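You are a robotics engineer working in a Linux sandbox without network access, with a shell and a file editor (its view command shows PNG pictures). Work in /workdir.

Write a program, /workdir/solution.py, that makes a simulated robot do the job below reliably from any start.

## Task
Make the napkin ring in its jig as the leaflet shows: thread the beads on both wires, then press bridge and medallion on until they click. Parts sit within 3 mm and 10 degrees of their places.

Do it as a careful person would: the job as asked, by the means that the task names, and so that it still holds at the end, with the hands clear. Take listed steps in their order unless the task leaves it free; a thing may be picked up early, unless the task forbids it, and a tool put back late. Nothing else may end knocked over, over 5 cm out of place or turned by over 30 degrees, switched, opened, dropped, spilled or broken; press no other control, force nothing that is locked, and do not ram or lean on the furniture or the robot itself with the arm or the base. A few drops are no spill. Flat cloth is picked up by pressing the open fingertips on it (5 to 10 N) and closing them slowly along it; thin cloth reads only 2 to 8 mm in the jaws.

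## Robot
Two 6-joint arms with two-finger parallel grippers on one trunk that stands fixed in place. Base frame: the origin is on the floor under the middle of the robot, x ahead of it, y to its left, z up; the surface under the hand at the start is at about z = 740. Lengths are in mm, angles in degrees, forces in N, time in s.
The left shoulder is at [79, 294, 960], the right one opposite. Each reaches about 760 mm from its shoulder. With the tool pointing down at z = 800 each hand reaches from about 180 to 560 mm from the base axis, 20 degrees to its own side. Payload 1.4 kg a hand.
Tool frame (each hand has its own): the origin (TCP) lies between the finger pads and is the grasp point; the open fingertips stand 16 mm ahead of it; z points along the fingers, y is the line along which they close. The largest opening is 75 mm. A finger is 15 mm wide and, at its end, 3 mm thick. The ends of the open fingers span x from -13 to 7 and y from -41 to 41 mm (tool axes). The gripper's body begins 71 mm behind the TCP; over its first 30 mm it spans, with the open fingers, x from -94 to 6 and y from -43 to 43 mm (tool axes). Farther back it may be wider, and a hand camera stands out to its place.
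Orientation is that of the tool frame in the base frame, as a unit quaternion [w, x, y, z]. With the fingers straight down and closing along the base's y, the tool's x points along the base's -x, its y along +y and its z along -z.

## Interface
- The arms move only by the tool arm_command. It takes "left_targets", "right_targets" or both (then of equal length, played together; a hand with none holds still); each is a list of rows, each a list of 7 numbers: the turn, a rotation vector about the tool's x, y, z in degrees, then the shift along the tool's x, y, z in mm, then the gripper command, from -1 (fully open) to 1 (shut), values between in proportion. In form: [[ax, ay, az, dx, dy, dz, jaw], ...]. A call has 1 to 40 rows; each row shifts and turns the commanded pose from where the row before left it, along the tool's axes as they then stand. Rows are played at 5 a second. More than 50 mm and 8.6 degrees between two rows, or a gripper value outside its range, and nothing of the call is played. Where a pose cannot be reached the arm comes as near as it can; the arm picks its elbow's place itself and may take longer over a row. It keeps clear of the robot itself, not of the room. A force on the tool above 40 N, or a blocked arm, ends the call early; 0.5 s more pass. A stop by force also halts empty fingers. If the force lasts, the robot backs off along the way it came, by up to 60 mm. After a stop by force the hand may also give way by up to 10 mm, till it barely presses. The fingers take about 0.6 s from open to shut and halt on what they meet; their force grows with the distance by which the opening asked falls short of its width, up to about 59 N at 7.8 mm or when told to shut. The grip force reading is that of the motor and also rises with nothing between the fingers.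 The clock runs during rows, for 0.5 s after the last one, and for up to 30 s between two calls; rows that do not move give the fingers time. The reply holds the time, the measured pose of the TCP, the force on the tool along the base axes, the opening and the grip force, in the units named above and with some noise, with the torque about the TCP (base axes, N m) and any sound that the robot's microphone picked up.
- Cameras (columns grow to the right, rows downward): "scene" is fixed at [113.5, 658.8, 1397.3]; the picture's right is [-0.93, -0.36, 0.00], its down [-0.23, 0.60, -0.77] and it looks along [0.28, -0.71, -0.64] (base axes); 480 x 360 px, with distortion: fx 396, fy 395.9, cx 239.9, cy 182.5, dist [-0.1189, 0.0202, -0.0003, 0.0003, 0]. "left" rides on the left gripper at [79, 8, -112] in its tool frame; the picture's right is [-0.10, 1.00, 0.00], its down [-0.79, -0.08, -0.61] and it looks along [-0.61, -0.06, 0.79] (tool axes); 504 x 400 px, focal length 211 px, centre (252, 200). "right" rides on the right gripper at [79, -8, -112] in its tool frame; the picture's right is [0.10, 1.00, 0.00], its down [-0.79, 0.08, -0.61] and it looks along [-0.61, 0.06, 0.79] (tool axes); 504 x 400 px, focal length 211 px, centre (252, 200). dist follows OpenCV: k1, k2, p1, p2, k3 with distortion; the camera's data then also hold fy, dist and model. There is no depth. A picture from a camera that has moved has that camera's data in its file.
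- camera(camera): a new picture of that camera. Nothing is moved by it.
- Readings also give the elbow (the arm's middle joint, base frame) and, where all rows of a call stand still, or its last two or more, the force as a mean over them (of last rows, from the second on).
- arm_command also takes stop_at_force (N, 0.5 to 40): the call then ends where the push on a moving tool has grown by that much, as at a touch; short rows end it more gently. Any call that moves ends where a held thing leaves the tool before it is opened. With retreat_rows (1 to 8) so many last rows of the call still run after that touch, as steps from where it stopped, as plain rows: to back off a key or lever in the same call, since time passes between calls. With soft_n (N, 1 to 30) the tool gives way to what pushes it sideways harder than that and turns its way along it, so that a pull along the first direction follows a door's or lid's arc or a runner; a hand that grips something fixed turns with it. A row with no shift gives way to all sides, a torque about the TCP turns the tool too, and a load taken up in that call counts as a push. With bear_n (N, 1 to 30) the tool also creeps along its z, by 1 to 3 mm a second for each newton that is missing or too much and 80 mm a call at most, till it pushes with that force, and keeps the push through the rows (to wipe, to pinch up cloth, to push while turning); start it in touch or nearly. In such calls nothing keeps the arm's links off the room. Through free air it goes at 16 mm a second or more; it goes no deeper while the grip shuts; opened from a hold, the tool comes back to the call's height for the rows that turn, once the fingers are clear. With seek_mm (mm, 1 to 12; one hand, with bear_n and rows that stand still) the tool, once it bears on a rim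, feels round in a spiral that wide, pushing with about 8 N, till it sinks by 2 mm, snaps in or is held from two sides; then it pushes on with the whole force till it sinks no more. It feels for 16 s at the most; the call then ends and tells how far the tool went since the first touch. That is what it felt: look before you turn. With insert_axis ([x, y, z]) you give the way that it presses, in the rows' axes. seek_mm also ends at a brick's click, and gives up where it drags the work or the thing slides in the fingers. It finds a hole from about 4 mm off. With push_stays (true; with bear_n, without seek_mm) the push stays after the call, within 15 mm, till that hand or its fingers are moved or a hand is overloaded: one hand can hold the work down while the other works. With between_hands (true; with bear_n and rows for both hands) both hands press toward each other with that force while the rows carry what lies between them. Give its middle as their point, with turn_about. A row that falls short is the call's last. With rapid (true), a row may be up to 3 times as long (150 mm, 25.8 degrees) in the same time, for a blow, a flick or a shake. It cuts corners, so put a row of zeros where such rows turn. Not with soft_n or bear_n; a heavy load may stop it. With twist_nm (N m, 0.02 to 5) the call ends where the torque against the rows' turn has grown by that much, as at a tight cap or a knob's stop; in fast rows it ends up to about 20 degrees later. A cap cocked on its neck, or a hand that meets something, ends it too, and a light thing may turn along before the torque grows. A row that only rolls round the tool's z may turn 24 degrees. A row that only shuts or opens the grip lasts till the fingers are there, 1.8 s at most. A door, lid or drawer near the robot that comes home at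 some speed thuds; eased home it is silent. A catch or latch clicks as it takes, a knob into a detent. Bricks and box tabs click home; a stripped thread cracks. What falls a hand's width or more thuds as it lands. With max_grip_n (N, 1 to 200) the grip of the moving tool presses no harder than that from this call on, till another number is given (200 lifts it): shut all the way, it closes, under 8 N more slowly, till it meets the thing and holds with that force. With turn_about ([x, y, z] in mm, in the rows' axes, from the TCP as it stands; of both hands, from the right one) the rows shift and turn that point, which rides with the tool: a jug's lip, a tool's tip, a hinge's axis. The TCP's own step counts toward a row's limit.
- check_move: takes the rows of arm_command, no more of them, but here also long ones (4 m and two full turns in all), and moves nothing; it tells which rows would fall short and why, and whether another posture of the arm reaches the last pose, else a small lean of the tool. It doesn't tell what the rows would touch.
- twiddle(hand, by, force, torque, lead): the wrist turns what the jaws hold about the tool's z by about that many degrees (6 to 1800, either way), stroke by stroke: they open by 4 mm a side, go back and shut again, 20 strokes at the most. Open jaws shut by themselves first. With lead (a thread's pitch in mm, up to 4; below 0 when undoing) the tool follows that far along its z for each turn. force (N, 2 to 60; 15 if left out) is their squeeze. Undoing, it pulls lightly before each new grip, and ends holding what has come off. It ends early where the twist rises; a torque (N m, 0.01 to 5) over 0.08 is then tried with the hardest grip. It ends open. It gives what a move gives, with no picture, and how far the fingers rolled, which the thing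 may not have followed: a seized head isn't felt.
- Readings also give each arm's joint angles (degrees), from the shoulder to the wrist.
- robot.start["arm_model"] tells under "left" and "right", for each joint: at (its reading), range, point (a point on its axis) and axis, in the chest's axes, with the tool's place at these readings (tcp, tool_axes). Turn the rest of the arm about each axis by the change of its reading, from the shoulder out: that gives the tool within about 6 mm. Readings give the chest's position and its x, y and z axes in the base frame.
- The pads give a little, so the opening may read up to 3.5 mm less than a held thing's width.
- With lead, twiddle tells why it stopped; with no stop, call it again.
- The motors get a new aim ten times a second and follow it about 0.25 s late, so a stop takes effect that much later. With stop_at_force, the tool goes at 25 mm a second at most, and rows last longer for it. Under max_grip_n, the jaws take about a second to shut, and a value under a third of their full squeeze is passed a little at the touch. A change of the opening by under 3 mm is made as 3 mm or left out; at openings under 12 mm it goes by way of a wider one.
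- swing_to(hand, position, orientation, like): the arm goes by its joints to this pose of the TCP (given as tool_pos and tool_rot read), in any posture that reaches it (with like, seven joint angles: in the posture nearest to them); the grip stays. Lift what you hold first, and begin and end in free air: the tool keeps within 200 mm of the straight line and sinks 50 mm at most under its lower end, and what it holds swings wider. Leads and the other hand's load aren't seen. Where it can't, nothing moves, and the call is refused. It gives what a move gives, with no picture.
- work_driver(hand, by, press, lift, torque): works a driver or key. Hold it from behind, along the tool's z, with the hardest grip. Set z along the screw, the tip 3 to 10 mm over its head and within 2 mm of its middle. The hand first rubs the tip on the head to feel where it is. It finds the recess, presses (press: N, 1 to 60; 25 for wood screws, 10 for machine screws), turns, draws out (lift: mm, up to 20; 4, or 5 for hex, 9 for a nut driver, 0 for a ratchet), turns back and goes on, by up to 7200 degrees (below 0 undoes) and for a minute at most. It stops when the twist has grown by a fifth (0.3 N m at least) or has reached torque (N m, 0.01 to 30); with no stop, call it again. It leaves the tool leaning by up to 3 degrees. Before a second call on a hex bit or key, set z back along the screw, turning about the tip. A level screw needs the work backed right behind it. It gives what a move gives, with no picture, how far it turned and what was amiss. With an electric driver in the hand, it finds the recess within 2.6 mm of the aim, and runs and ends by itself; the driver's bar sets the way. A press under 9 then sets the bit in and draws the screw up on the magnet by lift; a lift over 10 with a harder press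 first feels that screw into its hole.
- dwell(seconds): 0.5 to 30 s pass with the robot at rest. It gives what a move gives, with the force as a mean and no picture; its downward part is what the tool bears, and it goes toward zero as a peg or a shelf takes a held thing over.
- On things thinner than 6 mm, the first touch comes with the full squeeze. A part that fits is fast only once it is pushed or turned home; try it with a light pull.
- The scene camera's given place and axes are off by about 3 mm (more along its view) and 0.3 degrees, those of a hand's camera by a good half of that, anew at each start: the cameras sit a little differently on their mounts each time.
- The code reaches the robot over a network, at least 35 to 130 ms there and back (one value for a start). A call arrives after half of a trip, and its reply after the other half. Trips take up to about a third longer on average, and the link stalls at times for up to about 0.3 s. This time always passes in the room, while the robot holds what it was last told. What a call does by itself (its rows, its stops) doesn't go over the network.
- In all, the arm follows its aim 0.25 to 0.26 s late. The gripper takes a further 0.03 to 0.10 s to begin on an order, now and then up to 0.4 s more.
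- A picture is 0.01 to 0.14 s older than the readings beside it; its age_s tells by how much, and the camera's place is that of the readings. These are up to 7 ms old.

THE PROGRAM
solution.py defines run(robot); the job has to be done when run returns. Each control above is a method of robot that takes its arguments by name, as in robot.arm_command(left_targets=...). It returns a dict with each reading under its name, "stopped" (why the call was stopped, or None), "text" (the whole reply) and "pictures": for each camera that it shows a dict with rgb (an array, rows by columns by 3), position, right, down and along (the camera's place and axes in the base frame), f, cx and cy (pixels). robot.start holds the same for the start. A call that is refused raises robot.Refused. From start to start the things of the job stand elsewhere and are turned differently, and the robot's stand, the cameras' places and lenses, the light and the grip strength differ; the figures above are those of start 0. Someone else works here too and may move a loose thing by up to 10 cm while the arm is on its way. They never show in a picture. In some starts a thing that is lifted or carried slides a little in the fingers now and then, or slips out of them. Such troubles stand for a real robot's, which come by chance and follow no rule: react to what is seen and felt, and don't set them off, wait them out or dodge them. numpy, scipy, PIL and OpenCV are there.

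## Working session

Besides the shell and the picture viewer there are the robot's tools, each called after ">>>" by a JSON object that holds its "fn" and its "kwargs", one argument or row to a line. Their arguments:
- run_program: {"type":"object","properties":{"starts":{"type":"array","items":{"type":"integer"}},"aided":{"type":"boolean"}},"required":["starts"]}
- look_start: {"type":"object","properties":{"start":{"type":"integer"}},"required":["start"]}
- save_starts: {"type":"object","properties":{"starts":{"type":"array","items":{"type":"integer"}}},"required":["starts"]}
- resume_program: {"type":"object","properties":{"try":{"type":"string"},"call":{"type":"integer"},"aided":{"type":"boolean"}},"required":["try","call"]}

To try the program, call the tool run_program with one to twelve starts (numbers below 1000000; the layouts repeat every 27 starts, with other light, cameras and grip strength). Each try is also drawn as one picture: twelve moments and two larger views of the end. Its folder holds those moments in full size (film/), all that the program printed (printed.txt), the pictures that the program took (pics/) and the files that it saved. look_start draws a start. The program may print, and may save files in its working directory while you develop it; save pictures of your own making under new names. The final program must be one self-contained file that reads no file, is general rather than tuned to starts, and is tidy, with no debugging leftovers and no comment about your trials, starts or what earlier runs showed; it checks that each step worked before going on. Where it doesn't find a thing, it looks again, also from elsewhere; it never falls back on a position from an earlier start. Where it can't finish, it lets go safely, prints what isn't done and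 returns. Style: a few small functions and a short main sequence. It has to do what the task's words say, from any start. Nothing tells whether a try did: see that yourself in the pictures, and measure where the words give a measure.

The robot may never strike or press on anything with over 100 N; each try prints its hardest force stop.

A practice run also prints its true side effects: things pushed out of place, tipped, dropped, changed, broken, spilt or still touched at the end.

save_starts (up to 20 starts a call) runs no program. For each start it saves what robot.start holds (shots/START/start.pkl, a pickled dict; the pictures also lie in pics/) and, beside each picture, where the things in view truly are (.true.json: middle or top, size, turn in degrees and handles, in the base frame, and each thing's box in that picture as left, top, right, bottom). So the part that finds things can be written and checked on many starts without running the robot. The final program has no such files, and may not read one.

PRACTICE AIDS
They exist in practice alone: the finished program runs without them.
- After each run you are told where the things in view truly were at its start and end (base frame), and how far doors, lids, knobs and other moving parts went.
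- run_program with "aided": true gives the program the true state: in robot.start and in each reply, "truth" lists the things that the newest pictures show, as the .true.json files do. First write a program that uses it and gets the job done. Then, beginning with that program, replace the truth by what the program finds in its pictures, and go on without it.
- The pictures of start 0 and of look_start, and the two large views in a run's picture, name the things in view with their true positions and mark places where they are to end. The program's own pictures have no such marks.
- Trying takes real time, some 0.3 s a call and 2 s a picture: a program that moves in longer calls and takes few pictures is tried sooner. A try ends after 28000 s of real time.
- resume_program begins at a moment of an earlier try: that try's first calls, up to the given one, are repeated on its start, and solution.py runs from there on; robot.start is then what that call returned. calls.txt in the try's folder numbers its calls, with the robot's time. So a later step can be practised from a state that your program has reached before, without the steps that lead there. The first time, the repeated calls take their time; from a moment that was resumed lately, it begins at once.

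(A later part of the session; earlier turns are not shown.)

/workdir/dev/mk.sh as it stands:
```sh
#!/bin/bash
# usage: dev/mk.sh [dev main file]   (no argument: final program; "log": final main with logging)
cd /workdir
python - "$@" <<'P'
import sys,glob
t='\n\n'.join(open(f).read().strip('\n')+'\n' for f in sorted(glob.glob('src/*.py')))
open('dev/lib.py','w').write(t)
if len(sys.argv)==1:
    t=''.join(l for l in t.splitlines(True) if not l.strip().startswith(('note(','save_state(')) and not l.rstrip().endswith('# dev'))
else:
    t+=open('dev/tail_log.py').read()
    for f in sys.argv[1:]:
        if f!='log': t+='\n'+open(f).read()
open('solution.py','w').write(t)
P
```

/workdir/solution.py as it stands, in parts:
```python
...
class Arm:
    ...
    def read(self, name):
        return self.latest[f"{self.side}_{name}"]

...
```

```bash
cd /workdir && cat src/60_plan.py src/35_parts.py; cat /tmp/g.sh; cat dev/tail_log.py
```

```text
# ---------------------------------------------------------------- planning

BACK_OFF = 20.0
BESIDE_PEG = 10  # the bridge's width in a grip on its top and bottom beside the peg
GAPS = [(14, 0), (8, 0), (10, 2.5), (10, -2.5), (10, 4), (10, -4)]  # beyond the part's width; how far off the middle


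class Ground:
    """A map of heights, grown by several margins, to keep the hand clear of things."""
    HALF = 400

    def __init__(self, pieces, leaflet):
        x, y, _ = grid(*[np.arange(-self.HALF, self.HALF + 1.0)] * 2).transpose(2, 0, 1)
        heights = np.maximum(2.1 * (x - np.polyval(leaflet, y) + 4), 0).astype(np.float32)
        for piece in [corners(*box[:4], 0, box[4]) for box in [JIG, *BOARDS, *STUDS]] + pieces:
            hull = cv2.convexHull(np.round(piece[:, 1::-1] + self.HALF).astype(np.int32))
            heights = np.maximum(heights, cv2.fillConvexPoly(np.zeros_like(heights), hull, piece[:, 2].max()))
        self.maps = {margin: cv2.dilate(heights, cv2.getStructuringElement(cv2.MORPH_ELLIPSE, (2 * margin + 1,) * 2))
                     for margin in (1, 4, 7, 14, 25)}

    def room(self, points, margin):
        """How high the lowest of the points stands over the ground."""
        i, j = np.clip(np.round(points[..., :2]).astype(int) + self.HALF, 0, 2 * self.HALF).T
        return (points[..., 2] - self.maps[margin][i, j].T).min(-1)

    def cost(self, arm, tool, *openings):
        """Infinite where the hand would touch something, else the more the nearer it comes."""
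        tips = apply(tool, np.concatenate([finger_points(opening, -12, 16, 2.5) for opening in openings]))
        if self.room(tips, 1) < 0.4:
            return np.inf
        rest = apply(tool, np.r_[finger_points(max(openings), -72, -12, 7), arm.body])
        if self.room(rest, 4) < 0.4:
            return np.inf
        return (1.5 * (self.room(tips, 4) < 0.4) + 0.3 * (self.room(tips, 7) < 0.4)
                + 4.0 * (self.room(rest, 7) < 4) + 1.0 * (self.room(rest, 14) < 12))

    def best(self, arm, tools, costs, limit, *openings):
        """The least cost below the limit among the tool poses, nearness included, and its index."""
        best, chosen = (np.inf, 0), np.flatnonzero(costs < limit)
        tips = finger_points(max(openings), 16, 16, 20) @ tools[chosen, :3, :3].transpose(0, 2, 1)
        chosen = chosen[self.room(tips + tools[chosen, None, :3, 3], 1) > 0.4]
        for i in chosen[np.argsort(costs[chosen])]:
            if costs[i] >= best[0]:
                break
            best = min(best, (costs[i] + self.cost(arm, tools[i], *openings), i))
        return best


def strain(arm, tools):
    """How awkward poses are for the arm, also above and behind them; infinite out of reach."""
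    total = np.where(tools[..., 1, 3] * arm.sign + 300 - abs(arm.model.true_foot()[1, 3]) > -170, 0, np.inf)
    for nearby in (shift(z=50) @ tools, tools @ shift(z=-BACK_OFF), tools):
        joints = arm.model.joints(nearby)
        room = np.minimum(joints - JOINT_LOW, JOINT_HIGH - joints)
        total = total + np.where(room.min(-1) < 0, np.inf, 0.7 * np.exp(-room.clip(0) / 9).sum(-1))
    return total + (joints[..., 4] / 70) ** 2 + (joints[..., 5] / 150) ** 2 + (joints[..., 0] / 120) ** 2


def spins(axis, degrees):
    return np.array([turn(axis, each) for each in degrees])


def grips(part):
    """Ways to hold the part: the tool's axes and the pad's place in its frame, the width held, a cost."""
    if part.kind in BEADS:
        ways = [(np.eye(4), 2 * BEADS[part.kind][0], 0)]
    elif part.kind == "bridge":
        ways = [(turn("z", yaw), 12, 0) for yaw in (0, 180)]
        ways += [(shift(z=3) @ turn("x", roll + off), 16, abs(off) / 7) for roll in (90, -90) for off in (0, 7, -7)]
        ways += [(shift(x=x) @ turn("x", roll), BESIDE_PEG, 2.5) for roll in (90, -90) for x in (-18, -13, 13, 18)]
    else:
        ways = [(shift(z=-2.5) @ turn("z", yaw), 56, 0) for yaw in range(0, 360, 10)]
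    pitches = np.arange(-180, 180, 2.5)
    slants = (part.kind == "medallion") * ((pitches + 8) / 35) ** 2  # an upright hand presses best
    rows = [(frame @ spin, width, cost + slant) for frame, width, cost in ways
            for spin, slant in zip(spins("y", 180 + pitches), slants)]
    return [np.array(column) for column in zip(*rows)]


def inset(x, z):
    """How far a place lies inside the fingertip's outline."""
    return min(FINGER_FRONT - x, 16 - z, (15 * (x + 7) + 13 * (16 - z)) / 19.85)


def pads():
    """Places on the fingertips, each with a gap to leave before closing; the nearer the edge, the dearer."""
    for x, z, (gap, y) in itertools.product((-3.5, -1, 1, 2.5), (7, 9, 10.2, 11.2, 12, 12.7, 13.4), GAPS):
        yield 8 * np.exp(-inset(x, z) / 1.5) + 20 / (gap - 2 * abs(y) + 1) - 4 / 3, shift(-x, 0, -z), gap, shift(y=y)


PADS = list(pads())


def same_places(part):
    """Poses that the part may be taken to have, as it is round or lines up in the fingers, with costs."""
    if part.kind == "bridge":
        rolls = np.array([0, 8, -8, 16, -16, 24, -24])
        return part.pose @ spins("x", rolls), abs(rolls) / 3
    if part.kind == "medallion":
        return part.pose[None], np.zeros(1)
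    if is_upright(part):
        return part.pose @ spins("z", range(0, 360, 10)), np.zeros(36)
    yaws = np.arange(-90, 90, 10)
    places = pose(part.middle) @ spins("z", yaws) @ pose(rotation=part.pose[:3, :3])
    return np.r_[places, places @ turn("z", 180)], np.tile(np.minimum((yaws / 15) ** 2, 8), 2)


def is_upright(part):
    return part.pose[2, 2] > 0.95


Plan = collections.namedtuple("Plan", "cost arm grip pick place width opening release", defaults=[None] * 7)


def plan_move(bench, part, goals, goal_costs, release_gap):
    """The best arm, grip and goal to bring the part to one of the goals; the cost is infinite if there is none."""
    ground, (places, place_costs) = bench.ground(part), same_places(part)
    frames, widths, grip_costs = grips(part)
    downward = (places[:, 2, :3] @ frames[:, :3, 2].T).min(0) < -0.5
    options, tools = [], frames[downward, None] @ shift(z=-11)
    for arm in bench.arms:
        for k, picks, puts in zip(np.flatnonzero(downward), place_costs + strain(arm, places @ tools),
                                  goal_costs + strain(arm, goals @ tools)):
            base, peg = grip_costs[k] + 0.3 * (arm is not bench.arm), inv(frames[k])[::2, 3]
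            if np.isfinite(picks.min() + puts.min()):
                options += [(base + cost, picks, puts, arm, frames[k] @ pad, widths[k], gap, aside)
                            for cost, pad, gap, aside in PADS
                            if widths[k] != BESIDE_PEG or inset(*peg - pad[::2, 3]) < -4]
    options.sort(key=lambda option: option[0] + option[1].min() + option[2].min())
    best = Plan(np.inf)
    for cost, picks, puts, arm, grip, width, gap, aside in options:
        limit = best.cost - cost - puts.min()
        if picks.min() >= limit:
            break
        pick_cost, pick = ground.best(arm, places @ grip @ aside, picks, limit, width, width + gap)
        if pick_cost == np.inf:
            continue
        put_cost, put = ground.best(arm, goals @ grip, puts, best.cost - cost - pick_cost, width, width + release_gap)
        cost += pick_cost + put_cost
        if cost < best.cost:
            best = Plan(cost, arm, grip, inv(part.pose) @ places[pick] @ grip @ aside, goals[put], width, width + gap,
                        width + release_gap)
    return best
# ---------------------------------------------------------------- the parts

JAR = [(20.6, 0), (19, 2), (17.5, 2), (17, 7.5), (12, 7.5), (10.8, 8), (7.5, 13.5), (2.5, 16.5), (-2, 17),
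       (-8, 15.5), (-14, 12), (-17.5, 9), (-20.5, 9)]  # half the jar on the medallion, lid toward +x
PEG_MIDDLE = 8.2
FACE_RADIUS, MEDALLION_HEIGHT = 27.2, 12.0


def lathe(profile, count=48):
    turns = np.arange(count) * 2 * np.pi / count
    return np.concatenate([np.c_[r * np.cos(turns), r * np.sin(turns), np.full(count, z)] for r, z in profile])


def wires(foot=WIRE_FOOT):
    return [lathe([(2, foot), (2, WIRE_TOP)], 8) + (0, y, 0) for y in WIRE_Y]


def shapes(kind):
    """Convex pieces of a part. Its z is up as it is built in; the medallion's origin is in its face."""
    if kind in BEADS:
        radius, half = BEADS[kind]
        return [lathe([(np.sqrt(radius ** 2 - z ** 2), z) for z in np.linspace(-half, half, 11)])]
    if kind == "bridge":
        sleeve = lathe([(5, -5), (6, -4), (6, 4), (5, 5)])
        bar = np.r_[corners(-25, 25, -6, 6, -4, 4), corners(-25, 25, -5, 5, -5, 5)]
        return [sleeve + (30, 0, 0), sleeve - (30, 0, 0), bar, lathe([(2, 5), (2, 11)], 12)]
    return [lathe([(28, 0), (28, -5)]), lathe([(7, -5), (7, -MEDALLION_HEIGHT)])]


class Part:
    def __init__(self, kind, place, pieces=None):
        self.kind, self.pose, self.pieces = kind, place, pieces or shapes(kind)

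    @property
    def middle(self):
        return self.pose[:3, 3]

    def placed_pieces(self):
        return [apply(self.pose, piece) for piece in self.pieces]

    def rest(self):
        """Lower or raise it onto the nearest level under its middle."""
        around = self.middle + lathe([(3, 0)], 8)
        drops = level_at(around[:, 0], around[:, 1]) - np.concatenate(self.placed_pieces())[:, 2].min()
        self.pose = shift(z=min(drops, key=abs)) @ self.pose


def outline(picture, pieces):
    """Points on the outline of convex pieces as the picture sees them, and its normals."""
    flats = [picture.project(piece).astype(np.float32) for piece in pieces]
    hulls = [cv2.convexHull(flat, returnPoints=False)[:, 0] for flat in flats]
    points, normals = [], []
    for k, (piece, flat, hull) in enumerate(zip(pieces, flats, hulls)):
        ring = np.r_[hull, hull[0]]
        run = np.r_[0, np.cumsum(norm(np.diff(flat[ring], axis=0), axis=1))]
        stops = np.linspace(0, run[-1], int(np.clip(run[-1] / 2.5, 8, 80)), endpoint=False)
        spots = np.column_stack([np.interp(stops, run, column) for column in piece[ring].T])
        pixels = picture.project(spots)
        across = unit(np.roll(pixels, -1, 0) - np.roll(pixels, 1, 0))[:, ::-1] * [1, -1]
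        free = [all(cv2.pointPolygonTest(flats[j][hulls[j]], tuple(map(float, pixel)), True) < -1
                    for j in range(len(pieces)) if j != k) for pixel in pixels + across]
        points.append(spots[free])
        normals.append(across[free])
    return np.concatenate(points), np.concatenate(normals)


def in_sight(picture, points):
    """Which points neither the hand, the ring, a board nor the jig hides."""
    way = points[:, None] + unit(picture.eye - points)[:, None] * np.arange(3, 30, 3)[:, None]
    return picture.shows(points) & (way[..., 2] + 1 > level_at(way[..., 0], way[..., 1])).all(1)


def match_outline(picture, part, reach):
    """The part's outline (in its own frame), the pixels found for it, the normals and their count."""
    face = part.kind == "medallion"
    points, across = outline(picture, [apply(part.pose, lathe([(FACE_RADIUS, 0)]))] if face else part.placed_pieces())
    seen = in_sight(picture, points)
    points, across = points[seen], across[seen]
    pixels = picture.project(points)
    strip = pixels[:, None] + across[:, None] * np.arange(-reach - 1.5, reach + 1.6, 0.5)[:, None]
    tones = {"medallion": np.minimum(picture.cool, 0.6), "brass": np.clip(4 * picture.brass, 0, 0.6)}
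    values = sample(tones.get(part.kind, picture.odd), strip)
    place, strength = peaks(values[:, :-6] + values[:, 1:-5] - values[:, 5:-1] - values[:, 6:])
    good = strength > 0.25
    found = pixels + across * (0.5 * place - reach)[:, None]
    return apply(inv(part.pose), points[good]), found[good], across[good], len(points)


def fit_part(part, pictures, doubt, reaches=(6, 4, 2.5, 2)):
    """Move the part, within that doubt, till its outline matches; the share that does, per picture.

    Blur swells or shrinks an outline, so each picture has an unknown for that as well.
    """
    start, step = part.pose, np.zeros(6 + len(pictures))
    doubt = np.diag(np.square(doubt)) if np.ndim(doubt) == 1 else doubt
    prior = block_diag(inv(doubt), 4 * np.eye(len(pictures)))
    for reach in reaches:
        matches, slack = [match_outline(picture, part, reach) for picture in pictures], max(reach, 5)
        swells = np.repeat(np.eye(len(pictures)), [len(match[0]) for match in matches], axis=0)
        for _ in range(3):
            terms = [picture.misses(apply(part.pose, points), found - across * swell, across, part.middle, slack)
                     for picture, swell, (points, found, across, _) in zip(pictures, step[6:], matches)]
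            miss, slopes, weights = (np.concatenate(column) for column in zip(*terms))
            slopes = np.c_[slopes, swells]
            step = np.linalg.solve(prior + slopes.T * weights @ slopes, slopes.T * weights @ (miss + slopes @ step))
            part.pose = motion(step[:6], start[:3, 3]) @ start
    return np.array([np.sum(abs(term[0]) < 1) / max(match[3], 12) for term, match in zip(terms, matches)])


def hole_axis(bead, pictures):
    """The line through the bead whose ends look darkest against the rings round them."""
    tilts = [(0, 0)] + [(tilt, yaw) for tilt in range(8, 91, 8)
                        for yaw in np.linspace(0, 360, int(45 * np.sin(np.radians(tilt))), endpoint=False)]
    frames = np.array([(turn("z", yaw) @ turn("y", tilt))[:3, :3] for tilt, yaw in tilts])
    half = BEADS[bead.kind][1]
    marks = np.r_[lathe([(1.0, half - 0.5)], 6), lathe([(4.2, half)], 12)]
    scores = np.zeros(len(frames))
    for picture, end in itertools.product(pictures, (1, -1)):
        points = bead.middle + end * marks @ frames.transpose(0, 2, 1)
        facing = end * frames[:, :, 2] @ unit(picture.eye - bead.middle)
        tones = picture.at(picture.log.mean(2), points)
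        darkness = np.percentile(tones[:, 6:], 25, axis=1) - tones[:, :6].mean(1)
        scores += np.clip(darkness, -0.3, 0.8) * ramp(facing, 0.15, 0.5) * picture.shows(points).all(1)
    return frames[scores.argmax()]


def fit_bead(bead, pictures):
    for doubt in (4, 2):
        fit_part(bead, pictures, [doubt, doubt, 1.5, 0.01, 0.01, 0.01])
        bead.pose = pose(bead.middle, hole_axis(bead, pictures))
    if angle(bead.pose[:3, 2], UP) < 28:
        bead.pose = pose(bead.middle)
    bead.rest()
    return fit_part(bead, pictures, [2, 2, 0.3, 0.01, 0.01, 0.01], (3, 2))


def fit_bridge(bridge, pictures):
    """Try it on either side and upright; the peg tells which is right."""
    start, tries = pose(bridge.middle) @ turn("z", heading(bridge.pose[:, 0])), []
    for roll in (90, -90, 0):
        bridge.pose = start @ turn("x", roll)
        bridge.rest()
        shares = fit_part(bridge, pictures, [4, 4, 4, 1.5, 1.5, 5], (8, 6, 4, 2.5, 2))
        peg = apply(bridge.pose, [(0, 0, PEG_MIDDLE - 0.7), (0, 0, PEG_MIDDLE + 0.7)])
        votes = [0.0]
        for picture in pictures:
            bar = cv2.convexHull(picture.project(bridge.placed_pieces()[2]).astype(np.float32))
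            if in_sight(picture, peg).all() and cv2.pointPolygonTest(bar, tuple(picture.project(peg[1])), True) < -1:
                votes.append(min(picture.at(picture.odd, peg).mean(), 0.5) - 0.27)
        tries.append((sum(votes) / len(pictures) * 3 + shares.mean(), bridge.pose, shares))
    bridge.tries = [round(t[0], 2) for t in tries]  # dev
    bridge.pose = max(tries, key=lambda tried: tried[0])[1]
    if abs(bridge.pose[2, 0]) < 0.07:
        roll = 90 * round(np.degrees(np.arctan2(bridge.pose[2, 1], bridge.pose[2, 2])) / 90)
        bridge.pose = pose(bridge.middle) @ turn("z", heading(bridge.pose[:, 0])) @ turn("x", roll)
        bridge.rest()
    return fit_part(bridge, pictures, [2, 2, 0.1, 0.1, 0.1, 2], (3, 2))


def jar_turn(medallion, pictures):
    """By how much the jar is turned on the medallion's face, and how well it matches."""
    radii, turns = np.arange(9.0, 24.0), np.radians(np.arange(360))
    spots = np.dstack([np.outer(radii, np.cos(turns)), np.outer(radii, np.sin(turns)), np.zeros((len(radii), 360))])
    jar = np.float32(JAR + [(x, -y) for x, y in JAR[::-1]])
    pattern = np.array([[cv2.pointPolygonTest(jar, (x, y), True) for x, y, _ in ring] for ring in spots])
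    pattern = np.clip(pattern, -1, 1) * (pattern < 3.5)
    points = apply(medallion.pose, spots)
    seen = np.array([picture.shows(points) for picture in pictures])
    dark = np.sum([-picture.at(picture.red, points) for picture in pictures] * seen, 0) / np.maximum(seen.sum(0), 1)
    pattern, dark = (values - values.mean(1, keepdims=True) for values in (pattern, dark))
    scores = np.fft.irfft(np.fft.rfft(dark) * np.fft.rfft(pattern).conj()).sum(0) / (norm(dark) * norm(pattern) + 1e-9)
    return int(scores.argmax()), scores.max()


def fit_medallion(medallion, pictures):
    """Try it flat and leaning to all sides, then find the jar's direction."""
    start, tries = medallion.middle, []
    for tilt, yaw in [(0, 0)] + [(25, yaw) for yaw in range(0, 360, 60)]:
        medallion.pose = pose(start) @ turn("z", yaw) @ turn("y", tilt)
        shares = fit_part(medallion, pictures, [8, 8, 8, 15, 15, 15], (16, 12, 8, 5, 3, 2))
        turned, match = jar_turn(medallion, pictures)
        tries.append((shares.mean() + match, medallion.pose @ turn("z", turned), shares * (match > 0.4)))
        if shares.min() > 0.8 and match > 0.6:
            break
    _, medallion.pose, shares = max(tries, key=lambda tried: tried[0])
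    if angle(medallion.pose[:3, 2], UP) < 4:
        medallion.pose = pose(medallion.middle) @ turn("z", heading(medallion.pose[:, 0]))
        if medallion.middle[2] < level_at(*medallion.middle[:2]) + MEDALLION_HEIGHT + 2.5:
            medallion.rest()
        fit_part(medallion, pictures, [2, 2, 0.3, 0.01, 0.01, 0.01], (3, 2))
    return shares


def fit_brass(pieces, starts, doubt, picture):
    """The pose of brass pieces on or over the ring, fitted from the best of those starts."""
    tries = [Part("brass", start, pieces) for start in starts]
    shares = [fit_part(tried, [picture], doubt, (6, 4, 2.5, 2))[0] for tried in tries]
    note('   brass', np.round(shares, 2), step_of(tries[np.argmax(shares)].pose @ inv(starts[0]), (0, 0, 70)))
    return tries[np.argmax(shares)].pose if max(shares) > 0.3 else starts[0]


def fit_any(part, pictures):
    return {"bridge": fit_bridge, "medallion": fit_medallion}.get(part.kind, fit_bead)(part, pictures)
#!/bin/bash
# digest of runs: g.sh pattern
for d in /workdir/runs/$1; do echo "== $d $(tail -1 $d/calls.txt)"; grep -E "${2:-TROUBLE|MISS|REGRIP|pressed|STOP [^N]|Error|thud|seen}" $d/notes.txt | cut -c1-${3:-170}; done


# ================= dev only
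import pickle, traceback, builtins, time as _time
np.set_printoptions(precision=2, suppress=True, linewidth=220)
_LOG = []
_TXT = []
def note(*a):
    _TXT.append('[%d/%d] ' % (_N[0], _N[1]) + ' '.join(str(x) for x in a))
_N = [0, 0]
class Proxy:
    def __init__(s, robot):
        s._r = robot; s.start = robot.start; s.Refused = robot.Refused; s.truth = robot.start.get('truth')
        _LOG.append(('start', {}, {k: v for k, v in robot.start.items()}))
    def __getattr__(s, name):
        f = getattr(s._r, name)
        def call(**k):
            r = f(**k); d = {a: b for a, b in r.items() if a != 'pictures'}
            _N[1] += 1
            if name == 'camera':
                d['pictures'] = {c: {a: b for a, b in p.items() if a != 'rgb'} for c, p in r['pictures'].items()}; s.truth = r.get('truth')
            else:
                _N[0] += 1
                if r.get('stopped') or 'heard' in r['text']: note(name, 'STOP', r.get('stopped'), [l for l in r['text'].split('\n') if 'heard' in l])
            _LOG.append((name, k, d)); return r
        return call
main = run
def run(robot):
    try: main(Proxy(robot))
    except Exception: note(traceback.format_exc()); print(traceback.format_exc()[-600:])
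    pickle.dump(_LOG, open('log.pkl', 'wb')); open('notes.txt', 'w').write('\n'.join(_TXT) + '\n')
_KIND={'white bead':'white','blue bead':'blue','gold bead':'gold','green bead':'green','brass bridge':'bridge','jar medallion':'medallion'}
_FR=[]
def err(part, frame=np.eye(4)):
    """estimate minus truth (aided runs)"""
    T=[d['truth'] for n,k,d in _LOG if d.get('truth') and n in('camera','start')]
    if not T: return ''
    if not _FR: _FR.extend([t['centre'] for L in T for t in L if 'frame' in t['name']][:1])
    c=apply(frame@part.pose,{'bridge':(0,0,3),'medallion':(0,0,-6)}.get(part.kind,(0,0,0)))
    L=[(c-(np.array(t['centre'])-[_FR[0][0],_FR[0][1],740]),t['tilt'],t['yaw']) for t in T[-1] if _KIND.get(t['name'])==part.kind]
    if not L: return 'ERR none'
    e,tl,yw=min(L,key=lambda l:norm(l[0]));return 'ERR %s tilt %d yaw %d'%(e.round(1),tl,yw)
def show(part,plan):
    def d(T):
        q=plan.arm.model.joints(T);return 'z%s y%s q%s'%(T[:3,2].round(2),T[:3,1].round(2),q.round().astype(int))
    return '%s w%.1f pad%s pick %s | put %s %s'%(plan.arm.side,plan.width,inv(plan.grip)[:3,3].round(1),d(part.pose@plan.pick),plan.place[:3,3].round(),d(plan.place@plan.grip))

def save_state(bench,name,plan=None):
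    f=lambda L:[(p.kind,p.pose) for p in L]
    pickle.dump(dict(models={a.side:dict(a.model.__dict__) for a in bench.arms},arms={a.side:(a.asked_opening,a.clicked) for a in bench.arms},arm=bench.arm.side,parts=f(bench.parts),built=f(bench.built),held=f([bench.held] if bench.held else []),leaflet=bench.leaflet,taken_at=bench.taken_at,plan=plan and tuple(plan._replace(arm=plan.arm.side))),open(name+'.state','wb'))
    note('STATE',name)
def load_state(robot,path):
    D=pickle.load(open('/workdir/runs/'+path+'.state','rb'));now=robot.start
    robot.start=pickle.load(open('/workdir/shots/1/start.pkl','rb'))
    bench=Bench(robot);robot.start=now;bench.arms[0].latest.update(now)
    for a in bench.arms:
        a.model.__dict__.update(D['models'][a.side]);a.asked_opening,a.latest['clicked']=D['arms'][a.side]
        if a.side==D['arm']: bench.arm=a
    f=lambda L:[Part(k,p) for k,p in L]
    bench.parts,bench.built,bench.leaflet=f(D['parts']),f(D['built']),D['leaflet'];bench.held=(f(D['held'])+[None])[0];bench.taken_at=D.get('taken_at');bench.plan=D.get('plan') and Plan(*D['plan'])._replace(arm=bench.arm)
    return bench
def truth(name):
    T=[d['truth'] for n,k,d in _LOG if d.get('truth') and n in('camera','start')]
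    return [(t['centre'],t['yaw'],t['tilt']) for t in (T[-1] if T else []) if name in t['name']]
```

```bash
cd /workdir && dev/mk.sh log && python -c "import ast;ast.parse(open('solution.py').read())" && echo ok
```

```text
ok
```

>>> {"fn": "run_program", "kwargs": {
  "starts": [1082,1084,1081,1086,1094,1106,1092,1093,1095,1096,1097,1103],
  "aided": true
}}

```text
start 1082: the program ran to its end; ended at 1155 s after 762 calls; force stops 0; side effects: none; picture: runs/027_start1082/film.png
truly, at the start (base frame, mm): white bead middle [334.0, 25.0, 747.0], turned 91.0 degrees; white bead middle [348.0, -40.0, 747.0], turned 116.0 degrees; blue bead middle [626.0, -114.0, 747.0], turned -81.0 degrees; blue bead middle [405.0, -126.0, 747.0], turned -38.0 degrees; white bead middle [481.0, 25.0, 747.0], turned 91.0 degrees; white bead middle [442.0, -12.0, 747.0], turned -170.0 degrees; gold bead middle [419.0, 32.0, 747.0], turned -120.0 degrees; gold bead middle [358.0, -97.0, 745.0], turned 142.0 degrees; brass bridge middle [623.0, -62.0, 746.0], turned 27.0 degrees; jar medallion middle [535.0, -189.0, 756.0], turned 104.0 degrees; green bead middle [477.0, 76.0, 757.0], turned 180.0 degrees; brass ring frame middle [525.0, -50.0, 785.0], turned -90.0 degrees; green bead middle [573.0, 124.0, 757.0], turned 180.0 degrees
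truly, at the end (base frame, mm): white bead middle [524.0, -80.0, 793.0], turned 101.0 degrees; white bead middle [525.0, -21.0, 793.0], turned 95.0 degrees; blue bead middle [525.0, -80.0, 779.0], turned -72.0 degrees; blue bead middle [525.0, -21.0, 779.0], turned -38.0 degrees; white bead middle [524.0, -81.0, 765.0], turned 118.0 degrees; white bead middle [525.0, -21.0, 765.0], turned -168.0 degrees; gold bead middle [526.0, -21.0, 805.0], turned -2.0 degrees; gold bead middle [525.0, -80.0, 805.0], turned 134.0 degrees; brass bridge middle [673.0, -2.0, 746.0], turned -21.0 degrees; jar medallion middle [535.0, -189.0, 756.0], turned 104.0 degrees; drip pan middle [598.0, -415.0, 758.0], turned 180.0 degrees; green bead middle [477.0, 76.0, 757.0], turned 180.0 degrees; small roof middle [620.0, 303.0, 762.0], turned -95.0 degrees; green bead middle [573.0, 124.0, 757.0], turned 180.0 degrees; brass ring frame middle [525.0, -50.0, 785.0], turned -90.0 degrees; large roof middle [640.0, 475.0, 767.0], turned -86.0 degrees
Mishap: no bridge was found.
Mishap: no bridge was found.
Mishap: no bridge was found.
Mishap: no bridge was found.
Mishap: no bridge was found.
Mishap: no bridge was found.
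Mishap: no bridge was found.
Not done: the bridge could not be put on. Not on the ring: bridge, medallion.

start 1084: the program ran to its end; ended at 615 s after 523 calls; force stops 0; side effects: none; picture: runs/027_start1084/film.png
truly, at the start (base frame, mm): white bead middle [613.0, 201.0, 747.0], turned 23.0 degrees; white bead middle [570.0, 43.0, 747.0], turned -123.0 degrees; blue bead middle [564.0, 286.0, 757.0], turned 71.0 degrees; blue bead middle [520.0, 63.0, 747.0], turned -72.0 degrees; white bead middle [563.0, 236.0, 757.0], turned -174.0 degrees; white bead middle [472.0, -55.0, 757.0], turned -33.0 degrees; gold bead middle [487.0, 230.0, 755.0], turned -3.0 degrees; gold bead middle [584.0, 133.0, 745.0], turned 54.0 degrees; brass bridge middle [348.0, 187.0, 746.0], turned 101.0 degrees; jar medallion middle [343.0, 95.0, 746.0], turned -91.0 degrees; green bead middle [427.0, 226.0, 757.0], turned 180.0 degrees; green bead middle [523.0, 274.0, 757.0], turned 180.0 degrees; drip pan middle [548.0, -350.0, 758.0], turned 180.0 degrees; brass ring frame middle [475.0, 100.0, 785.0], turned -90.0 degrees; drip pan middle [548.0, -435.0, 758.0], turned 180.0 degrees; drip pan middle [548.0, -265.0, 758.0], turned 180.0 degrees
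truly, at the end (base frame, mm): white bead middle [475.0, 130.0, 793.0], turned 6.0 degrees; white bead middle [475.0, 130.0, 765.0], turned -132.0 degrees; blue bead middle [475.0, 130.0, 779.0], turned 113.0 degrees; blue bead middle [475.0, 70.0, 779.0], turned -98.0 degrees; white bead middle [475.0, 70.0, 765.0], turned -166.0 degrees; white bead middle [475.0, 70.0, 793.0], turned -21.0 degrees; gold bead middle [475.0, 70.0, 805.0], turned -56.0 degrees; gold bead middle [475.0, 130.0, 805.0], turned 51.0 degrees; brass bridge middle [475.0, 100.0, 820.0], turned 90.0 degrees; jar medallion middle [475.0, 100.0, 828.0], turned -90.0 degrees; green bead middle [427.0, 226.0, 757.0], turned 180.0 degrees; green bead middle [523.0, 274.0, 757.0], turned 180.0 degrees; drip pan middle [548.0, -350.0, 758.0], turned 180.0 degrees; drip pan middle [548.0, -265.0, 758.0], turned 180.0 degrees; drip pan middle [548.0, -435.0, 758.0], turned 180.0 degrees; brass ring frame middle [475.0, 100.0, 785.0], turned -90.0 degrees
The napkin ring is finished.

start 1081: the program ran to its end; ended at 610 s after 481 calls; force stops 0; side effects: none; picture: runs/027_start1081/film.png
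truly, at the start (base frame, mm): white bead middle [572.0, -111.0, 757.0], turned -135.0 degrees; white bead middle [586.0, 157.0, 757.0], turned -117.0 degrees; blue bead middle [516.0, -99.0, 757.0], turned 65.0 degrees; blue bead middle [445.0, 34.0, 747.0], turned 141.0 degrees; white bead middle [430.0, 81.0, 747.0], turned -119.0 degrees; white bead middle [600.0, 106.0, 747.0], turned 70.0 degrees; gold bead middle [349.0, -94.0, 745.0], turned -163.0 degrees; gold bead middle [608.0, -97.0, 755.0], turned 108.0 degrees; brass bridge middle [425.0, 136.0, 746.0], turned -176.0 degrees; jar medallion middle [351.0, -35.0, 746.0], turned -167.0 degrees; green bead middle [477.0, 176.0, 757.0], turned 180.0 degrees; brass ring frame middle [525.0, 50.0, 785.0], turned -90.0 degrees; green bead middle [573.0, 224.0, 757.0], turned 180.0 degrees; drip pan middle [598.0, -315.0, 758.0], turned 180.0 degrees
truly, at the end (base frame, mm): white bead middle [525.0, 20.0, 793.0], turned -97.0 degrees; white bead middle [526.0, 80.0, 793.0], turned -132.0 degrees; blue bead middle [525.0, 20.0, 779.0], turned 74.0 degrees; blue bead middle [526.0, 80.0, 779.0], turned 151.0 degrees; white bead middle [526.0, 80.0, 765.0], turned -108.0 degrees; white bead middle [525.0, 20.0, 765.0], turned 72.0 degrees; gold bead middle [525.0, 20.0, 805.0], turned -166.0 degrees; gold bead middle [526.0, 79.0, 805.0], turned 126.0 degrees; brass bridge middle [525.0, 50.0, 820.0], turned 90.0 degrees; jar medallion middle [525.0, 50.0, 828.0], turned -89.0 degrees; green bead middle [477.0, 176.0, 757.0], turned 180.0 degrees; green bead middle [573.0, 224.0, 757.0], turned 180.0 degrees; drip pan middle [598.0, -315.0, 758.0], turned 180.0 degrees; drip pan middle [598.0, -400.0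, 758.0], turned 180.0 degrees; small roof middle [620.0, 403.0, 762.0], turned -95.0 degrees; drip pan middle [598.0, -485.0, 758.0], turned 180.0 degrees
The napkin ring is finished.

start 1086: the program ran to its end; ended at 621 s after 479 calls; force stops 0; side effects: none; picture: runs/027_start1086/film.png
truly, at the start (base frame, mm): white bead middle [460.0, 22.0, 747.0], turned -144.0 degrees; white bead middle [379.0, 46.0, 747.0], turned 47.0 degrees; blue bead middle [376.0, 95.0, 747.0], turned 23.0 degrees; blue bead middle [348.0, 266.0, 747.0], turned 168.0 degrees; white bead middle [326.0, 170.0, 747.0], turned -19.0 degrees; white bead middle [487.0, 165.0, 747.0], turned -173.0 degrees; gold bead middle [412.0, 177.0, 745.0], turned 73.0 degrees; gold bead middle [441.0, 88.0, 745.0], turned -18.0 degrees; brass bridge middle [624.0, 166.0, 746.0], turned -140.0 degrees; jar medallion middle [540.0, -23.0, 756.0], turned -11.0 degrees; green bead middle [477.0, 226.0, 757.0], turned 180.0 degrees; green bead middle [573.0, 274.0, 757.0], turned 180.0 degrees; brass ring frame middle [525.0, 100.0, 785.0], turned -90.0 degrees; small roof middle [620.0, 453.0, 762.0], turned -95.0 degrees; drip pan middle [598.0, -265.0, 758.0], turned 180.0 degrees
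truly, at the end (base frame, mm): white bead middle [526.0, 70.0, 765.0], turned -123.0 degrees; white bead middle [526.0, 130.0, 765.0], turned 59.0 degrees; blue bead middle [526.0, 129.0, 779.0], turned 33.0 degrees; blue bead middle [526.0, 69.0, 779.0], turned 138.0 degrees; white bead middle [526.0, 69.0, 793.0], turned -19.0 degrees; white bead middle [526.0, 130.0, 793.0], turned -156.0 degrees; gold bead middle [526.0, 130.0, 805.0], turned 86.0 degrees; gold bead middle [526.0, 69.0, 805.0], turned -18.0 degrees; brass bridge middle [525.0, 100.0, 820.0], turned 90.0 degrees; jar medallion middle [525.0, 100.0, 828.0], turned -90.0 degrees; green bead middle [573.0, 274.0, 757.0], turned 180.0 degrees; drip pan middle [598.0, -350.0, 758.0], turned 180.0 degrees; drip pan middle [598.0, -265.0, 758.0], turned 180.0 degrees; drip pan middle [598.0, -435.0, 758.0], turned 180.0 degrees; brass ring frame middle [525.0, 100.0, 785.0], turned -90.0 degrees; candle cup middle [682.0, -350.0, 770.0], turned 180.0 degrees
The napkin ring is finished.

start 1094: the program ran to its end; ended at 625 s after 518 calls; force stops 0; side effects: none; picture: runs/027_start1094/film.png
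truly, at the start (base frame, mm): white bead middle [513.0, -26.0, 747.0], turned -113.0 degrees; white bead middle [322.0, 226.0, 747.0], turned 7.0 degrees; blue bead middle [539.0, 83.0, 747.0], turned 14.0 degrees; blue bead middle [308.0, 121.0, 747.0], turned 42.0 degrees; white bead middle [600.0, 101.0, 747.0], turned -49.0 degrees; white bead middle [554.0, 44.0, 747.0], turned 36.0 degrees; gold bead middle [349.0, 143.0, 745.0], turned -98.0 degrees; gold bead middle [424.0, 71.0, 745.0], turned 10.0 degrees; brass bridge middle [374.0, -81.0, 746.0], turned 69.0 degrees; jar medallion middle [332.0, 40.0, 746.0], turned -45.0 degrees; green bead middle [427.0, 176.0, 757.0], turned 180.0 degrees; brass ring frame middle [475.0, 50.0, 785.0], turned -90.0 degrees; green bead middle [523.0, 224.0, 757.0], turned 180.0 degrees; drip pan middle [548.0, -315.0, 758.0], turned 180.0 degrees; drip pan middle [548.0, -400.0, 758.0], turned 180.0 degrees; candle cup middle [632.0, -315.0, 770.0], turned 180.0 degrees
truly, at the end (base frame, mm): white bead middle [475.0, 79.0, 793.0], turned -153.0 degrees; white bead middle [475.0, 20.0, 793.0], turned -17.0 degrees; blue bead middle [476.0, 79.0, 779.0], turned -6.0 degrees; blue bead middle [475.0, 20.0, 779.0], turned 38.0 degrees; white bead middle [475.0, 20.0, 765.0], turned -64.0 degrees; white bead middle [475.0, 79.0, 765.0], turned 36.0 degrees; gold bead middle [476.0, 20.0, 805.0], turned -27.0 degrees; gold bead middle [475.0, 79.0, 805.0], turned -16.0 degrees; brass bridge middle [475.0, 50.0, 820.0], turned 90.0 degrees; jar medallion middle [475.0, 50.0, 828.0], turned -89.0 degrees; green bead middle [427.0, 176.0, 757.0], turned 180.0 degrees; green bead middle [523.0, 224.0, 757.0], turned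 180.0 degrees; drip pan middle [548.0, -315.0, 758.0], turned 180.0 degrees; drip pan middle [548.0, -400.0, 758.0], turned 180.0 degrees; small roof middle [570.0, 403.0, 762.0], turned -95.0 degrees; drip pan middle [548.0, -485.0, 758.0], turned 180.0 degrees
The napkin ring is finished.

start 1106: the program ran to its end; ended at 744 s after 576 calls; force stops 0; side effects: none; picture: runs/027_start1106/film.png
truly, at the start (base frame, mm): white bead middle [477.0, 70.0, 747.0], turned 22.0 degrees; white bead middle [391.0, 74.0, 747.0], turned -27.0 degrees; blue bead middle [343.0, 11.0, 747.0], turned 130.0 degrees; blue bead middle [415.0, -34.0, 747.0], turned -61.0 degrees; white bead middle [579.0, -88.0, 747.0], turned 152.0 degrees; white bead middle [301.0, 4.0, 747.0], turned -96.0 degrees; gold bead middle [532.0, -109.0, 755.0], turned 88.0 degrees; gold bead middle [405.0, 17.0, 745.0], turned -4.0 degrees; brass bridge middle [400.0, -176.0, 756.0], turned -70.0 degrees; jar medallion middle [576.0, -8.0, 746.0], turned -44.0 degrees; drip pan middle [548.0, -365.0, 758.0], turned 180.0 degrees; brass ring frame middle [475.0, 0.0, 785.0], turned -90.0 degrees; small roof middle [570.0, 353.0, 762.0], turned -95.0 degrees; drip pan middle [548.0, -450.0, 758.0], turned 180.0 degrees; large roof middle [590.0, 525.0, 767.0], turned -86.0 degrees; candle cup middle [632.0, -365.0, 770.0], turned 180.0 degrees
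truly, at the end (base frame, mm): white bead middle [475.0, -31.0, 793.0], turned 74.0 degrees; white bead middle [474.0, 29.0, 765.0], turned -6.0 degrees; blue bead middle [475.0, -30.0, 779.0], turned 109.0 degrees; blue bead middle [474.0, 29.0, 779.0], turned -54.0 degrees; white bead middle [475.0, -30.0, 765.0], turned 162.0 degrees; white bead middle [475.0, 29.0, 793.0], turned -107.0 degrees; gold bead middle [475.0, 29.0, 805.0], turned 108.0 degrees; gold bead middle [475.0, -31.0, 805.0], turned -52.0 degrees; brass bridge middle [475.0, 0.0, 820.0], turned 90.0 degrees; jar medallion middle [475.0, 0.0, 828.0], turned -90.0 degrees; green bead middle [427.0, 126.0, 757.0], turned 180.0 degrees; drip pan middle [548.0, -365.0, 758.0], turned 180.0 degrees; small roof middle [570.0, 353.0, 762.0], turned -95.0 degrees; green bead middle [523.0, 174.0, 757.0], turned 180.0 degrees; drip pan middle [548.0, -450.0, 758.0], turned 180.0 degrees; drip pan middle [548.0, -535.0, 758.0], turned 180.0 degrees
The napkin ring is finished.

start 1092: the program ran to its end; ended at 693 s after 563 calls; force stops 0; side effects: none; picture: runs/027_start1092/film.png
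truly, at the start (base frame, mm): white bead middle [635.0, 177.0, 757.0], turned 95.0 degrees; white bead middle [667.0, 108.0, 747.0], turned 122.0 degrees; blue bead middle [398.0, 31.0, 747.0], turned 99.0 degrees; blue bead middle [567.0, 217.0, 757.0], turned -107.0 degrees; white bead middle [465.0, -119.0, 747.0], turned -30.0 degrees; white bead middle [637.0, 49.0, 747.0], turned -29.0 degrees; gold bead middle [504.0, 112.0, 745.0], turned -32.0 degrees; gold bead middle [455.0, 76.0, 745.0], turned -86.0 degrees; brass bridge middle [409.0, 126.0, 746.0], turned -18.0 degrees; jar medallion middle [466.0, -5.0, 746.0], turned -70.0 degrees; green bead middle [527.0, 176.0, 757.0], turned 180.0 degrees; brass ring frame middle [575.0, 50.0, 785.0], turned -90.0 degrees; green bead middle [623.0, 224.0, 757.0], turned 180.0 degrees; small roof middle [670.0, 403.0, 762.0], turned -95.0 degrees
truly, at the end (base frame, mm): white bead middle [576.0, 20.0, 793.0], turned 65.0 degrees; white bead middle [575.0, 20.0, 765.0], turned 81.0 degrees; blue bead middle [575.0, 79.0, 779.0], turned 111.0 degrees; blue bead middle [575.0, 20.0, 779.0], turned 177.0 degrees; white bead middle [575.0, 79.0, 793.0], turned -26.0 degrees; white bead middle [575.0, 80.0, 765.0], turned -17.0 degrees; gold bead middle [575.0, 79.0, 805.0], turned -34.0 degrees; gold bead middle [575.0, 20.0, 805.0], turned -87.0 degrees; brass bridge middle [575.0, 50.0, 820.0], turned 90.0 degrees; jar medallion middle [575.0, 50.0, 828.0], turned -90.0 degrees; green bead middle [527.0, 176.0, 757.0], turned 180.0 degrees; green bead middle [623.0, 224.0, 757.0], turned 180.0 degrees; drip pan middle [648.0, -315.0, 758.0], turned 180.0 degrees; drip pan middle [648.0, -400.0, 758.0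], turned 180.0 degrees; small roof middle [670.0, 403.0, 762.0], turned -95.0 degrees; drip pan middle [648.0, -485.0, 758.0], turned 180.0 degrees
The napkin ring is finished.

start 1093: the program ran to its end; ended at 692 s after 562 calls; force stops 0; side effects: none; picture: runs/027_start1093/film.png
truly, at the start (base frame, mm): white bead middle [397.0, 38.0, 747.0], turned -63.0 degrees; white bead middle [411.0, -32.0, 747.0], turned -134.0 degrees; blue bead middle [489.0, -217.0, 757.0], turned 96.0 degrees; blue bead middle [336.0, -75.0, 747.0], turned -142.0 degrees; white bead middle [543.0, -85.0, 747.0], turned -81.0 degrees; white bead middle [591.0, -102.0, 747.0], turned -87.0 degrees; gold bead middle [468.0, -169.0, 755.0], turned -100.0 degrees; gold bead middle [535.0, -135.0, 747.0], turned 139.0 degrees; brass bridge middle [356.0, -235.0, 748.0], turned 77.0 degrees; jar medallion middle [306.0, 63.0, 746.0], turned -96.0 degrees; brass ring frame middle [475.0, -50.0, 785.0], turned -90.0 degrees; small roof middle [570.0, 303.0, 762.0], turned -95.0 degrees; drip pan middle [548.0, -415.0, 758.0], turned 180.0 degrees; large roof middle [590.0, 475.0, 767.0], turned -86.0 degrees; drip pan middle [548.0, -500.0, 758.0], turned 180.0 degrees; green bead middle [427.0, 76.0, 757.0], turned 180.0 degrees
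truly, at the end (base frame, mm): white bead middle [475.0, -79.0, 793.0], turned -4.0 degrees; white bead middle [475.0, -20.0, 793.0], turned -133.0 degrees; blue bead middle [475.0, -79.0, 779.0], turned 111.0 degrees; blue bead middle [475.0, -20.0, 779.0], turned -153.0 degrees; white bead middle [474.0, -20.0, 765.0], turned -71.0 degrees; white bead middle [475.0, -79.0, 765.0], turned -81.0 degrees; gold bead middle [475.0, -79.0, 805.0], turned -88.0 degrees; gold bead middle [475.0, -20.0, 805.0], turned 38.0 degrees; brass bridge middle [475.0, -50.0, 820.0], turned 90.0 degrees; jar medallion middle [475.0, -50.0, 828.0], turned -90.0 degrees; drip pan middle [548.0, -415.0, 758.0], turned 180.0 degrees; small roof middle [570.0, 303.0, 762.0], turned -95.0 degrees; green bead middle [427.0, 76.0, 757.0], turned 180.0 degrees; drip pan middle [548.0, -500.0, 758.0], turned 180.0 degrees; green bead middle [523.0, 124.0, 757.0], turned 180.0 degrees; large roof middle [590.0, 475.0, 767.0], turned -86.0 degrees
The napkin ring is finished.

start 1095: the program ran to its end; ended at 654 s after 505 calls; force stops 0; side effects: none; picture: runs/027_start1095/film.png
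truly, at the start (base frame, mm): white bead middle [303.0, 32.0, 747.0], turned -20.0 degrees; white bead middle [463.0, -103.0, 757.0], turned -173.0 degrees; blue bead middle [528.0, 164.0, 757.0], turned 25.0 degrees; blue bead middle [423.0, 90.0, 747.0], turned -140.0 degrees; white bead middle [523.0, 54.0, 747.0], turned 167.0 degrees; white bead middle [572.0, 111.0, 747.0], turned 77.0 degrees; gold bead middle [600.0, 21.0, 745.0], turned 150.0 degrees; gold bead middle [452.0, -140.0, 755.0], turned 115.0 degrees; brass bridge middle [303.0, 174.0, 746.0], turned -162.0 degrees; jar medallion middle [368.0, 18.0, 746.0], turned -97.0 degrees; green bead middle [427.0, 176.0, 757.0], turned -180.0 degrees; green bead middle [523.0, 224.0, 757.0], turned -180.0 degrees; brass ring frame middle [475.0, 50.0, 785.0], turned -90.0 degrees; small roof middle [570.0, 403.0, 762.0], turned -95.0 degrees; drip pan middle [548.0, -315.0, 758.0], turned -180.0 degrees
truly, at the end (base frame, mm): white bead middle [476.0, 80.0, 793.0], turned -6.0 degrees; white bead middle [476.0, 20.0, 793.0], turned -167.0 degrees; blue bead middle [476.0, 80.0, 779.0], turned 50.0 degrees; blue bead middle [476.0, 20.0, 779.0], turned -173.0 degrees; white bead middle [476.0, 20.0, 765.0], turned 58.0 degrees; white bead middle [476.0, 80.0, 765.0], turned 68.0 degrees; gold bead middle [476.0, 80.0, 805.0], turned 160.0 degrees; gold bead middle [476.0, 20.0, 805.0], turned 128.0 degrees; brass bridge middle [475.0, 50.0, 820.0], turned 90.0 degrees; jar medallion middle [475.0, 50.0, 828.0], turned -90.0 degrees; green bead middle [427.0, 176.0, 757.0], turned -180.0 degrees; green bead middle [523.0, 224.0, 757.0], turned -180.0 degrees; drip pan middle [548.0, -315.0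, 758.0], turned -180.0 degrees; drip pan middle [548.0, -400.0, 758.0], turned -180.0 degrees; small roof middle [570.0, 403.0, 762.0], turned -95.0 degrees; drip pan middle [548.0, -485.0, 758.0], turned -180.0 degrees
Mishap: the white bead is no longer where it was.
The napkin ring is finished.

start 1096: the program ran to its end; ended at 567 s after 440 calls; force stops 0; side effects: none; picture: runs/027_start1096/film.png
truly, at the start (base frame, mm): white bead middle [591.0, 35.0, 747.0], turned -62.0 degrees; white bead middle [344.0, 140.0, 747.0], turned -31.0 degrees; blue bead middle [451.0, 90.0, 747.0], turned 107.0 degrees; blue bead middle [489.0, 237.0, 757.0], turned -104.0 degrees; white bead middle [473.0, -35.0, 747.0], turned 135.0 degrees; white bead middle [606.0, 95.0, 747.0], turned 153.0 degrees; gold bead middle [426.0, 45.0, 745.0], turned -62.0 degrees; gold bead middle [440.0, 3.0, 745.0], turned -55.0 degrees; brass bridge middle [521.0, -129.0, 756.0], turned -25.0 degrees; jar medallion middle [383.0, -130.0, 746.0], turned -103.0 degrees; green bead middle [477.0, 176.0, 757.0], turned 180.0 degrees; brass ring frame middle [525.0, 50.0, 785.0], turned -90.0 degrees; green bead middle [573.0, 224.0, 757.0], turned 180.0 degrees; drip pan middle [598.0, -315.0, 758.0], turned 180.0 degrees
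truly, at the end (base frame, mm): white bead middle [525.0, 79.0, 765.0], turned -71.0 degrees; white bead middle [525.0, 19.0, 793.0], turned -31.0 degrees; blue bead middle [525.0, 79.0, 779.0], turned 98.0 degrees; blue bead middle [525.0, 20.0, 779.0], turned -135.0 degrees; white bead middle [525.0, 79.0, 793.0], turned -153.0 degrees; white bead middle [525.0, 20.0, 765.0], turned 125.0 degrees; gold bead middle [525.0, 79.0, 805.0], turned -51.0 degrees; gold bead middle [525.0, 19.0, 805.0], turned -49.0 degrees; brass bridge middle [525.0, 49.0, 820.0], turned 90.0 degrees; jar medallion middle [525.0, 49.0, 828.0], turned -91.0 degrees; green bead middle [477.0, 176.0, 757.0], turned 180.0 degrees; drip pan middle [598.0, -315.0, 758.0], turned 180.0 degrees; green bead middle [573.0, 224.0, 757.0], turned 180.0 degrees; drip pan middle [598.0, -400.0, 758.0], turned 180.0 degrees; small roof middle [620.0, 403.0, 762.0], turned -95.0 degrees; drip pan middle [598.0, -485.0, 758.0], turned 180.0 degrees
The napkin ring is finished.

start 1097: the program ran to its end; ended at 584 s after 441 calls; force stops 0; side effects: none; picture: runs/027_start1097/film.png
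truly, at the start (base frame, mm): white bead middle [321.0, 19.0, 747.0], turned -150.0 degrees; white bead middle [609.0, 142.0, 747.0], turned -66.0 degrees; blue bead middle [390.0, 33.0, 747.0], turned -96.0 degrees; blue bead middle [456.0, -53.0, 757.0], turned 132.0 degrees; white bead middle [531.0, 236.0, 757.0], turned -16.0 degrees; white bead middle [580.0, 39.0, 747.0], turned -108.0 degrees; gold bead middle [383.0, 104.0, 745.0], turned -17.0 degrees; gold bead middle [339.0, 132.0, 745.0], turned -138.0 degrees; brass bridge middle [357.0, -73.0, 746.0], turned 102.0 degrees; jar medallion middle [543.0, 125.0, 746.0], turned -128.0 degrees; green bead middle [427.0, 226.0, 757.0], turned 180.0 degrees; brass ring frame middle [475.0, 100.0, 785.0], turned -90.0 degrees; green bead middle [523.0, 274.0, 757.0], turned 180.0 degrees; drip pan middle [548.0, -265.0, 758.0], turned 180.0 degrees; drip pan middle [548.0, -350.0, 758.0], turned 180.0 degrees; candle cup middle [632.0, -265.0, 770.0], turned 180.0 degrees
truly, at the end (base frame, mm): white bead middle [474.0, 70.0, 793.0], turned -130.0 degrees; white bead middle [475.0, 70.0, 765.0], turned -96.0 degrees; blue bead middle [475.0, 129.0, 779.0], turned -85.0 degrees; blue bead middle [475.0, 70.0, 779.0], turned 143.0 degrees; white bead middle [475.0, 130.0, 793.0], turned -77.0 degrees; white bead middle [475.0, 130.0, 765.0], turned -108.0 degrees; gold bead middle [475.0, 70.0, 805.0], turned -5.0 degrees; gold bead middle [475.0, 129.0, 805.0], turned -133.0 degrees; brass bridge middle [475.0, 100.0, 820.0], turned 90.0 degrees; jar medallion middle [475.0, 100.0, 828.0], turned -91.0 degrees; green bead middle [427.0, 226.0, 757.0], turned 180.0 degrees; green bead middle [523.0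, 274.0, 757.0], turned 180.0 degrees; drip pan middle [548.0, -350.0, 758.0], turned 180.0 degrees; drip pan middle [548.0, -265.0, 758.0], turned 180.0 degrees; drip pan middle [548.0, -435.0, 758.0], turned 180.0 degrees; brass ring frame middle [475.0, 100.0, 785.0], turned -90.0 degrees
The napkin ring is finished.

start 1103: the program ran to its end; ended at 602 s after 484 calls; force stops 0; side effects: none; picture: runs/027_start1103/film.png
truly, at the start (base frame, mm): white bead middle [598.0, -35.0, 747.0], turned 53.0 degrees; white bead middle [313.0, 9.0, 747.0], turned -106.0 degrees; blue bead middle [501.0, -129.0, 747.0], turned -122.0 degrees; blue bead middle [542.0, -123.0, 747.0], turned 115.0 degrees; white bead middle [529.0, -11.0, 747.0], turned 61.0 degrees; white bead middle [385.0, -12.0, 747.0], turned 175.0 degrees; gold bead middle [383.0, -70.0, 745.0], turned 83.0 degrees; gold bead middle [603.0, -152.0, 745.0], turned -41.0 degrees; brass bridge middle [343.0, 91.0, 746.0], turned -93.0 degrees; jar medallion middle [296.0, -124.0, 746.0], turned 82.0 degrees; brass ring frame middle [475.0, -50.0, 785.0], turned -90.0 degrees; green bead middle [427.0, 76.0, 757.0], turned 180.0 degrees; drip pan middle [548.0, -415.0, 758.0], turned 180.0 degrees; green bead middle [523.0, 124.0, 757.0], turned 180.0 degrees; candle cup middle [632.0, -415.0, 770.0], turned 180.0 degrees; drip pan middle [548.0, -500.0, 758.0], turned 180.0 degrees
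truly, at the end (base frame, mm): white bead middle [476.0, -20.0, 765.0], turned 62.0 degrees; white bead middle [475.0, -80.0, 793.0], turned -130.0 degrees; blue bead middle [476.0, -20.0, 779.0], turned -175.0 degrees; blue bead middle [475.0, -80.0, 779.0], turned 123.0 degrees; white bead middle [475.0, -20.0, 793.0], turned 46.0 degrees; white bead middle [475.0, -80.0, 765.0], turned 164.0 degrees; gold bead middle [475.0, -80.0, 805.0], turned 69.0 degrees; gold bead middle [475.0, -20.0, 805.0], turned -30.0 degrees; brass bridge middle [475.0, -50.0, 820.0], turned 90.0 degrees; jar medallion middle [475.0, -50.0, 828.0], turned -90.0 degrees; drip pan middle [548.0, -415.0, 758.0], turned 180.0 degrees; small roof middle [570.0, 303.0, 762.0], turned -95.0 degrees; green bead middle [427.0, 76.0, 757.0], turned 180.0 degrees; drip pan middle [548.0, -500.0, 758.0], turned 180.0 degrees; green bead middle [523.0, 124.0, 757.0], turned 180.0 degrees; brass ring frame middle [475.0, -50.0, 785.0], turned -90.0 degrees
The napkin ring is finished.
```

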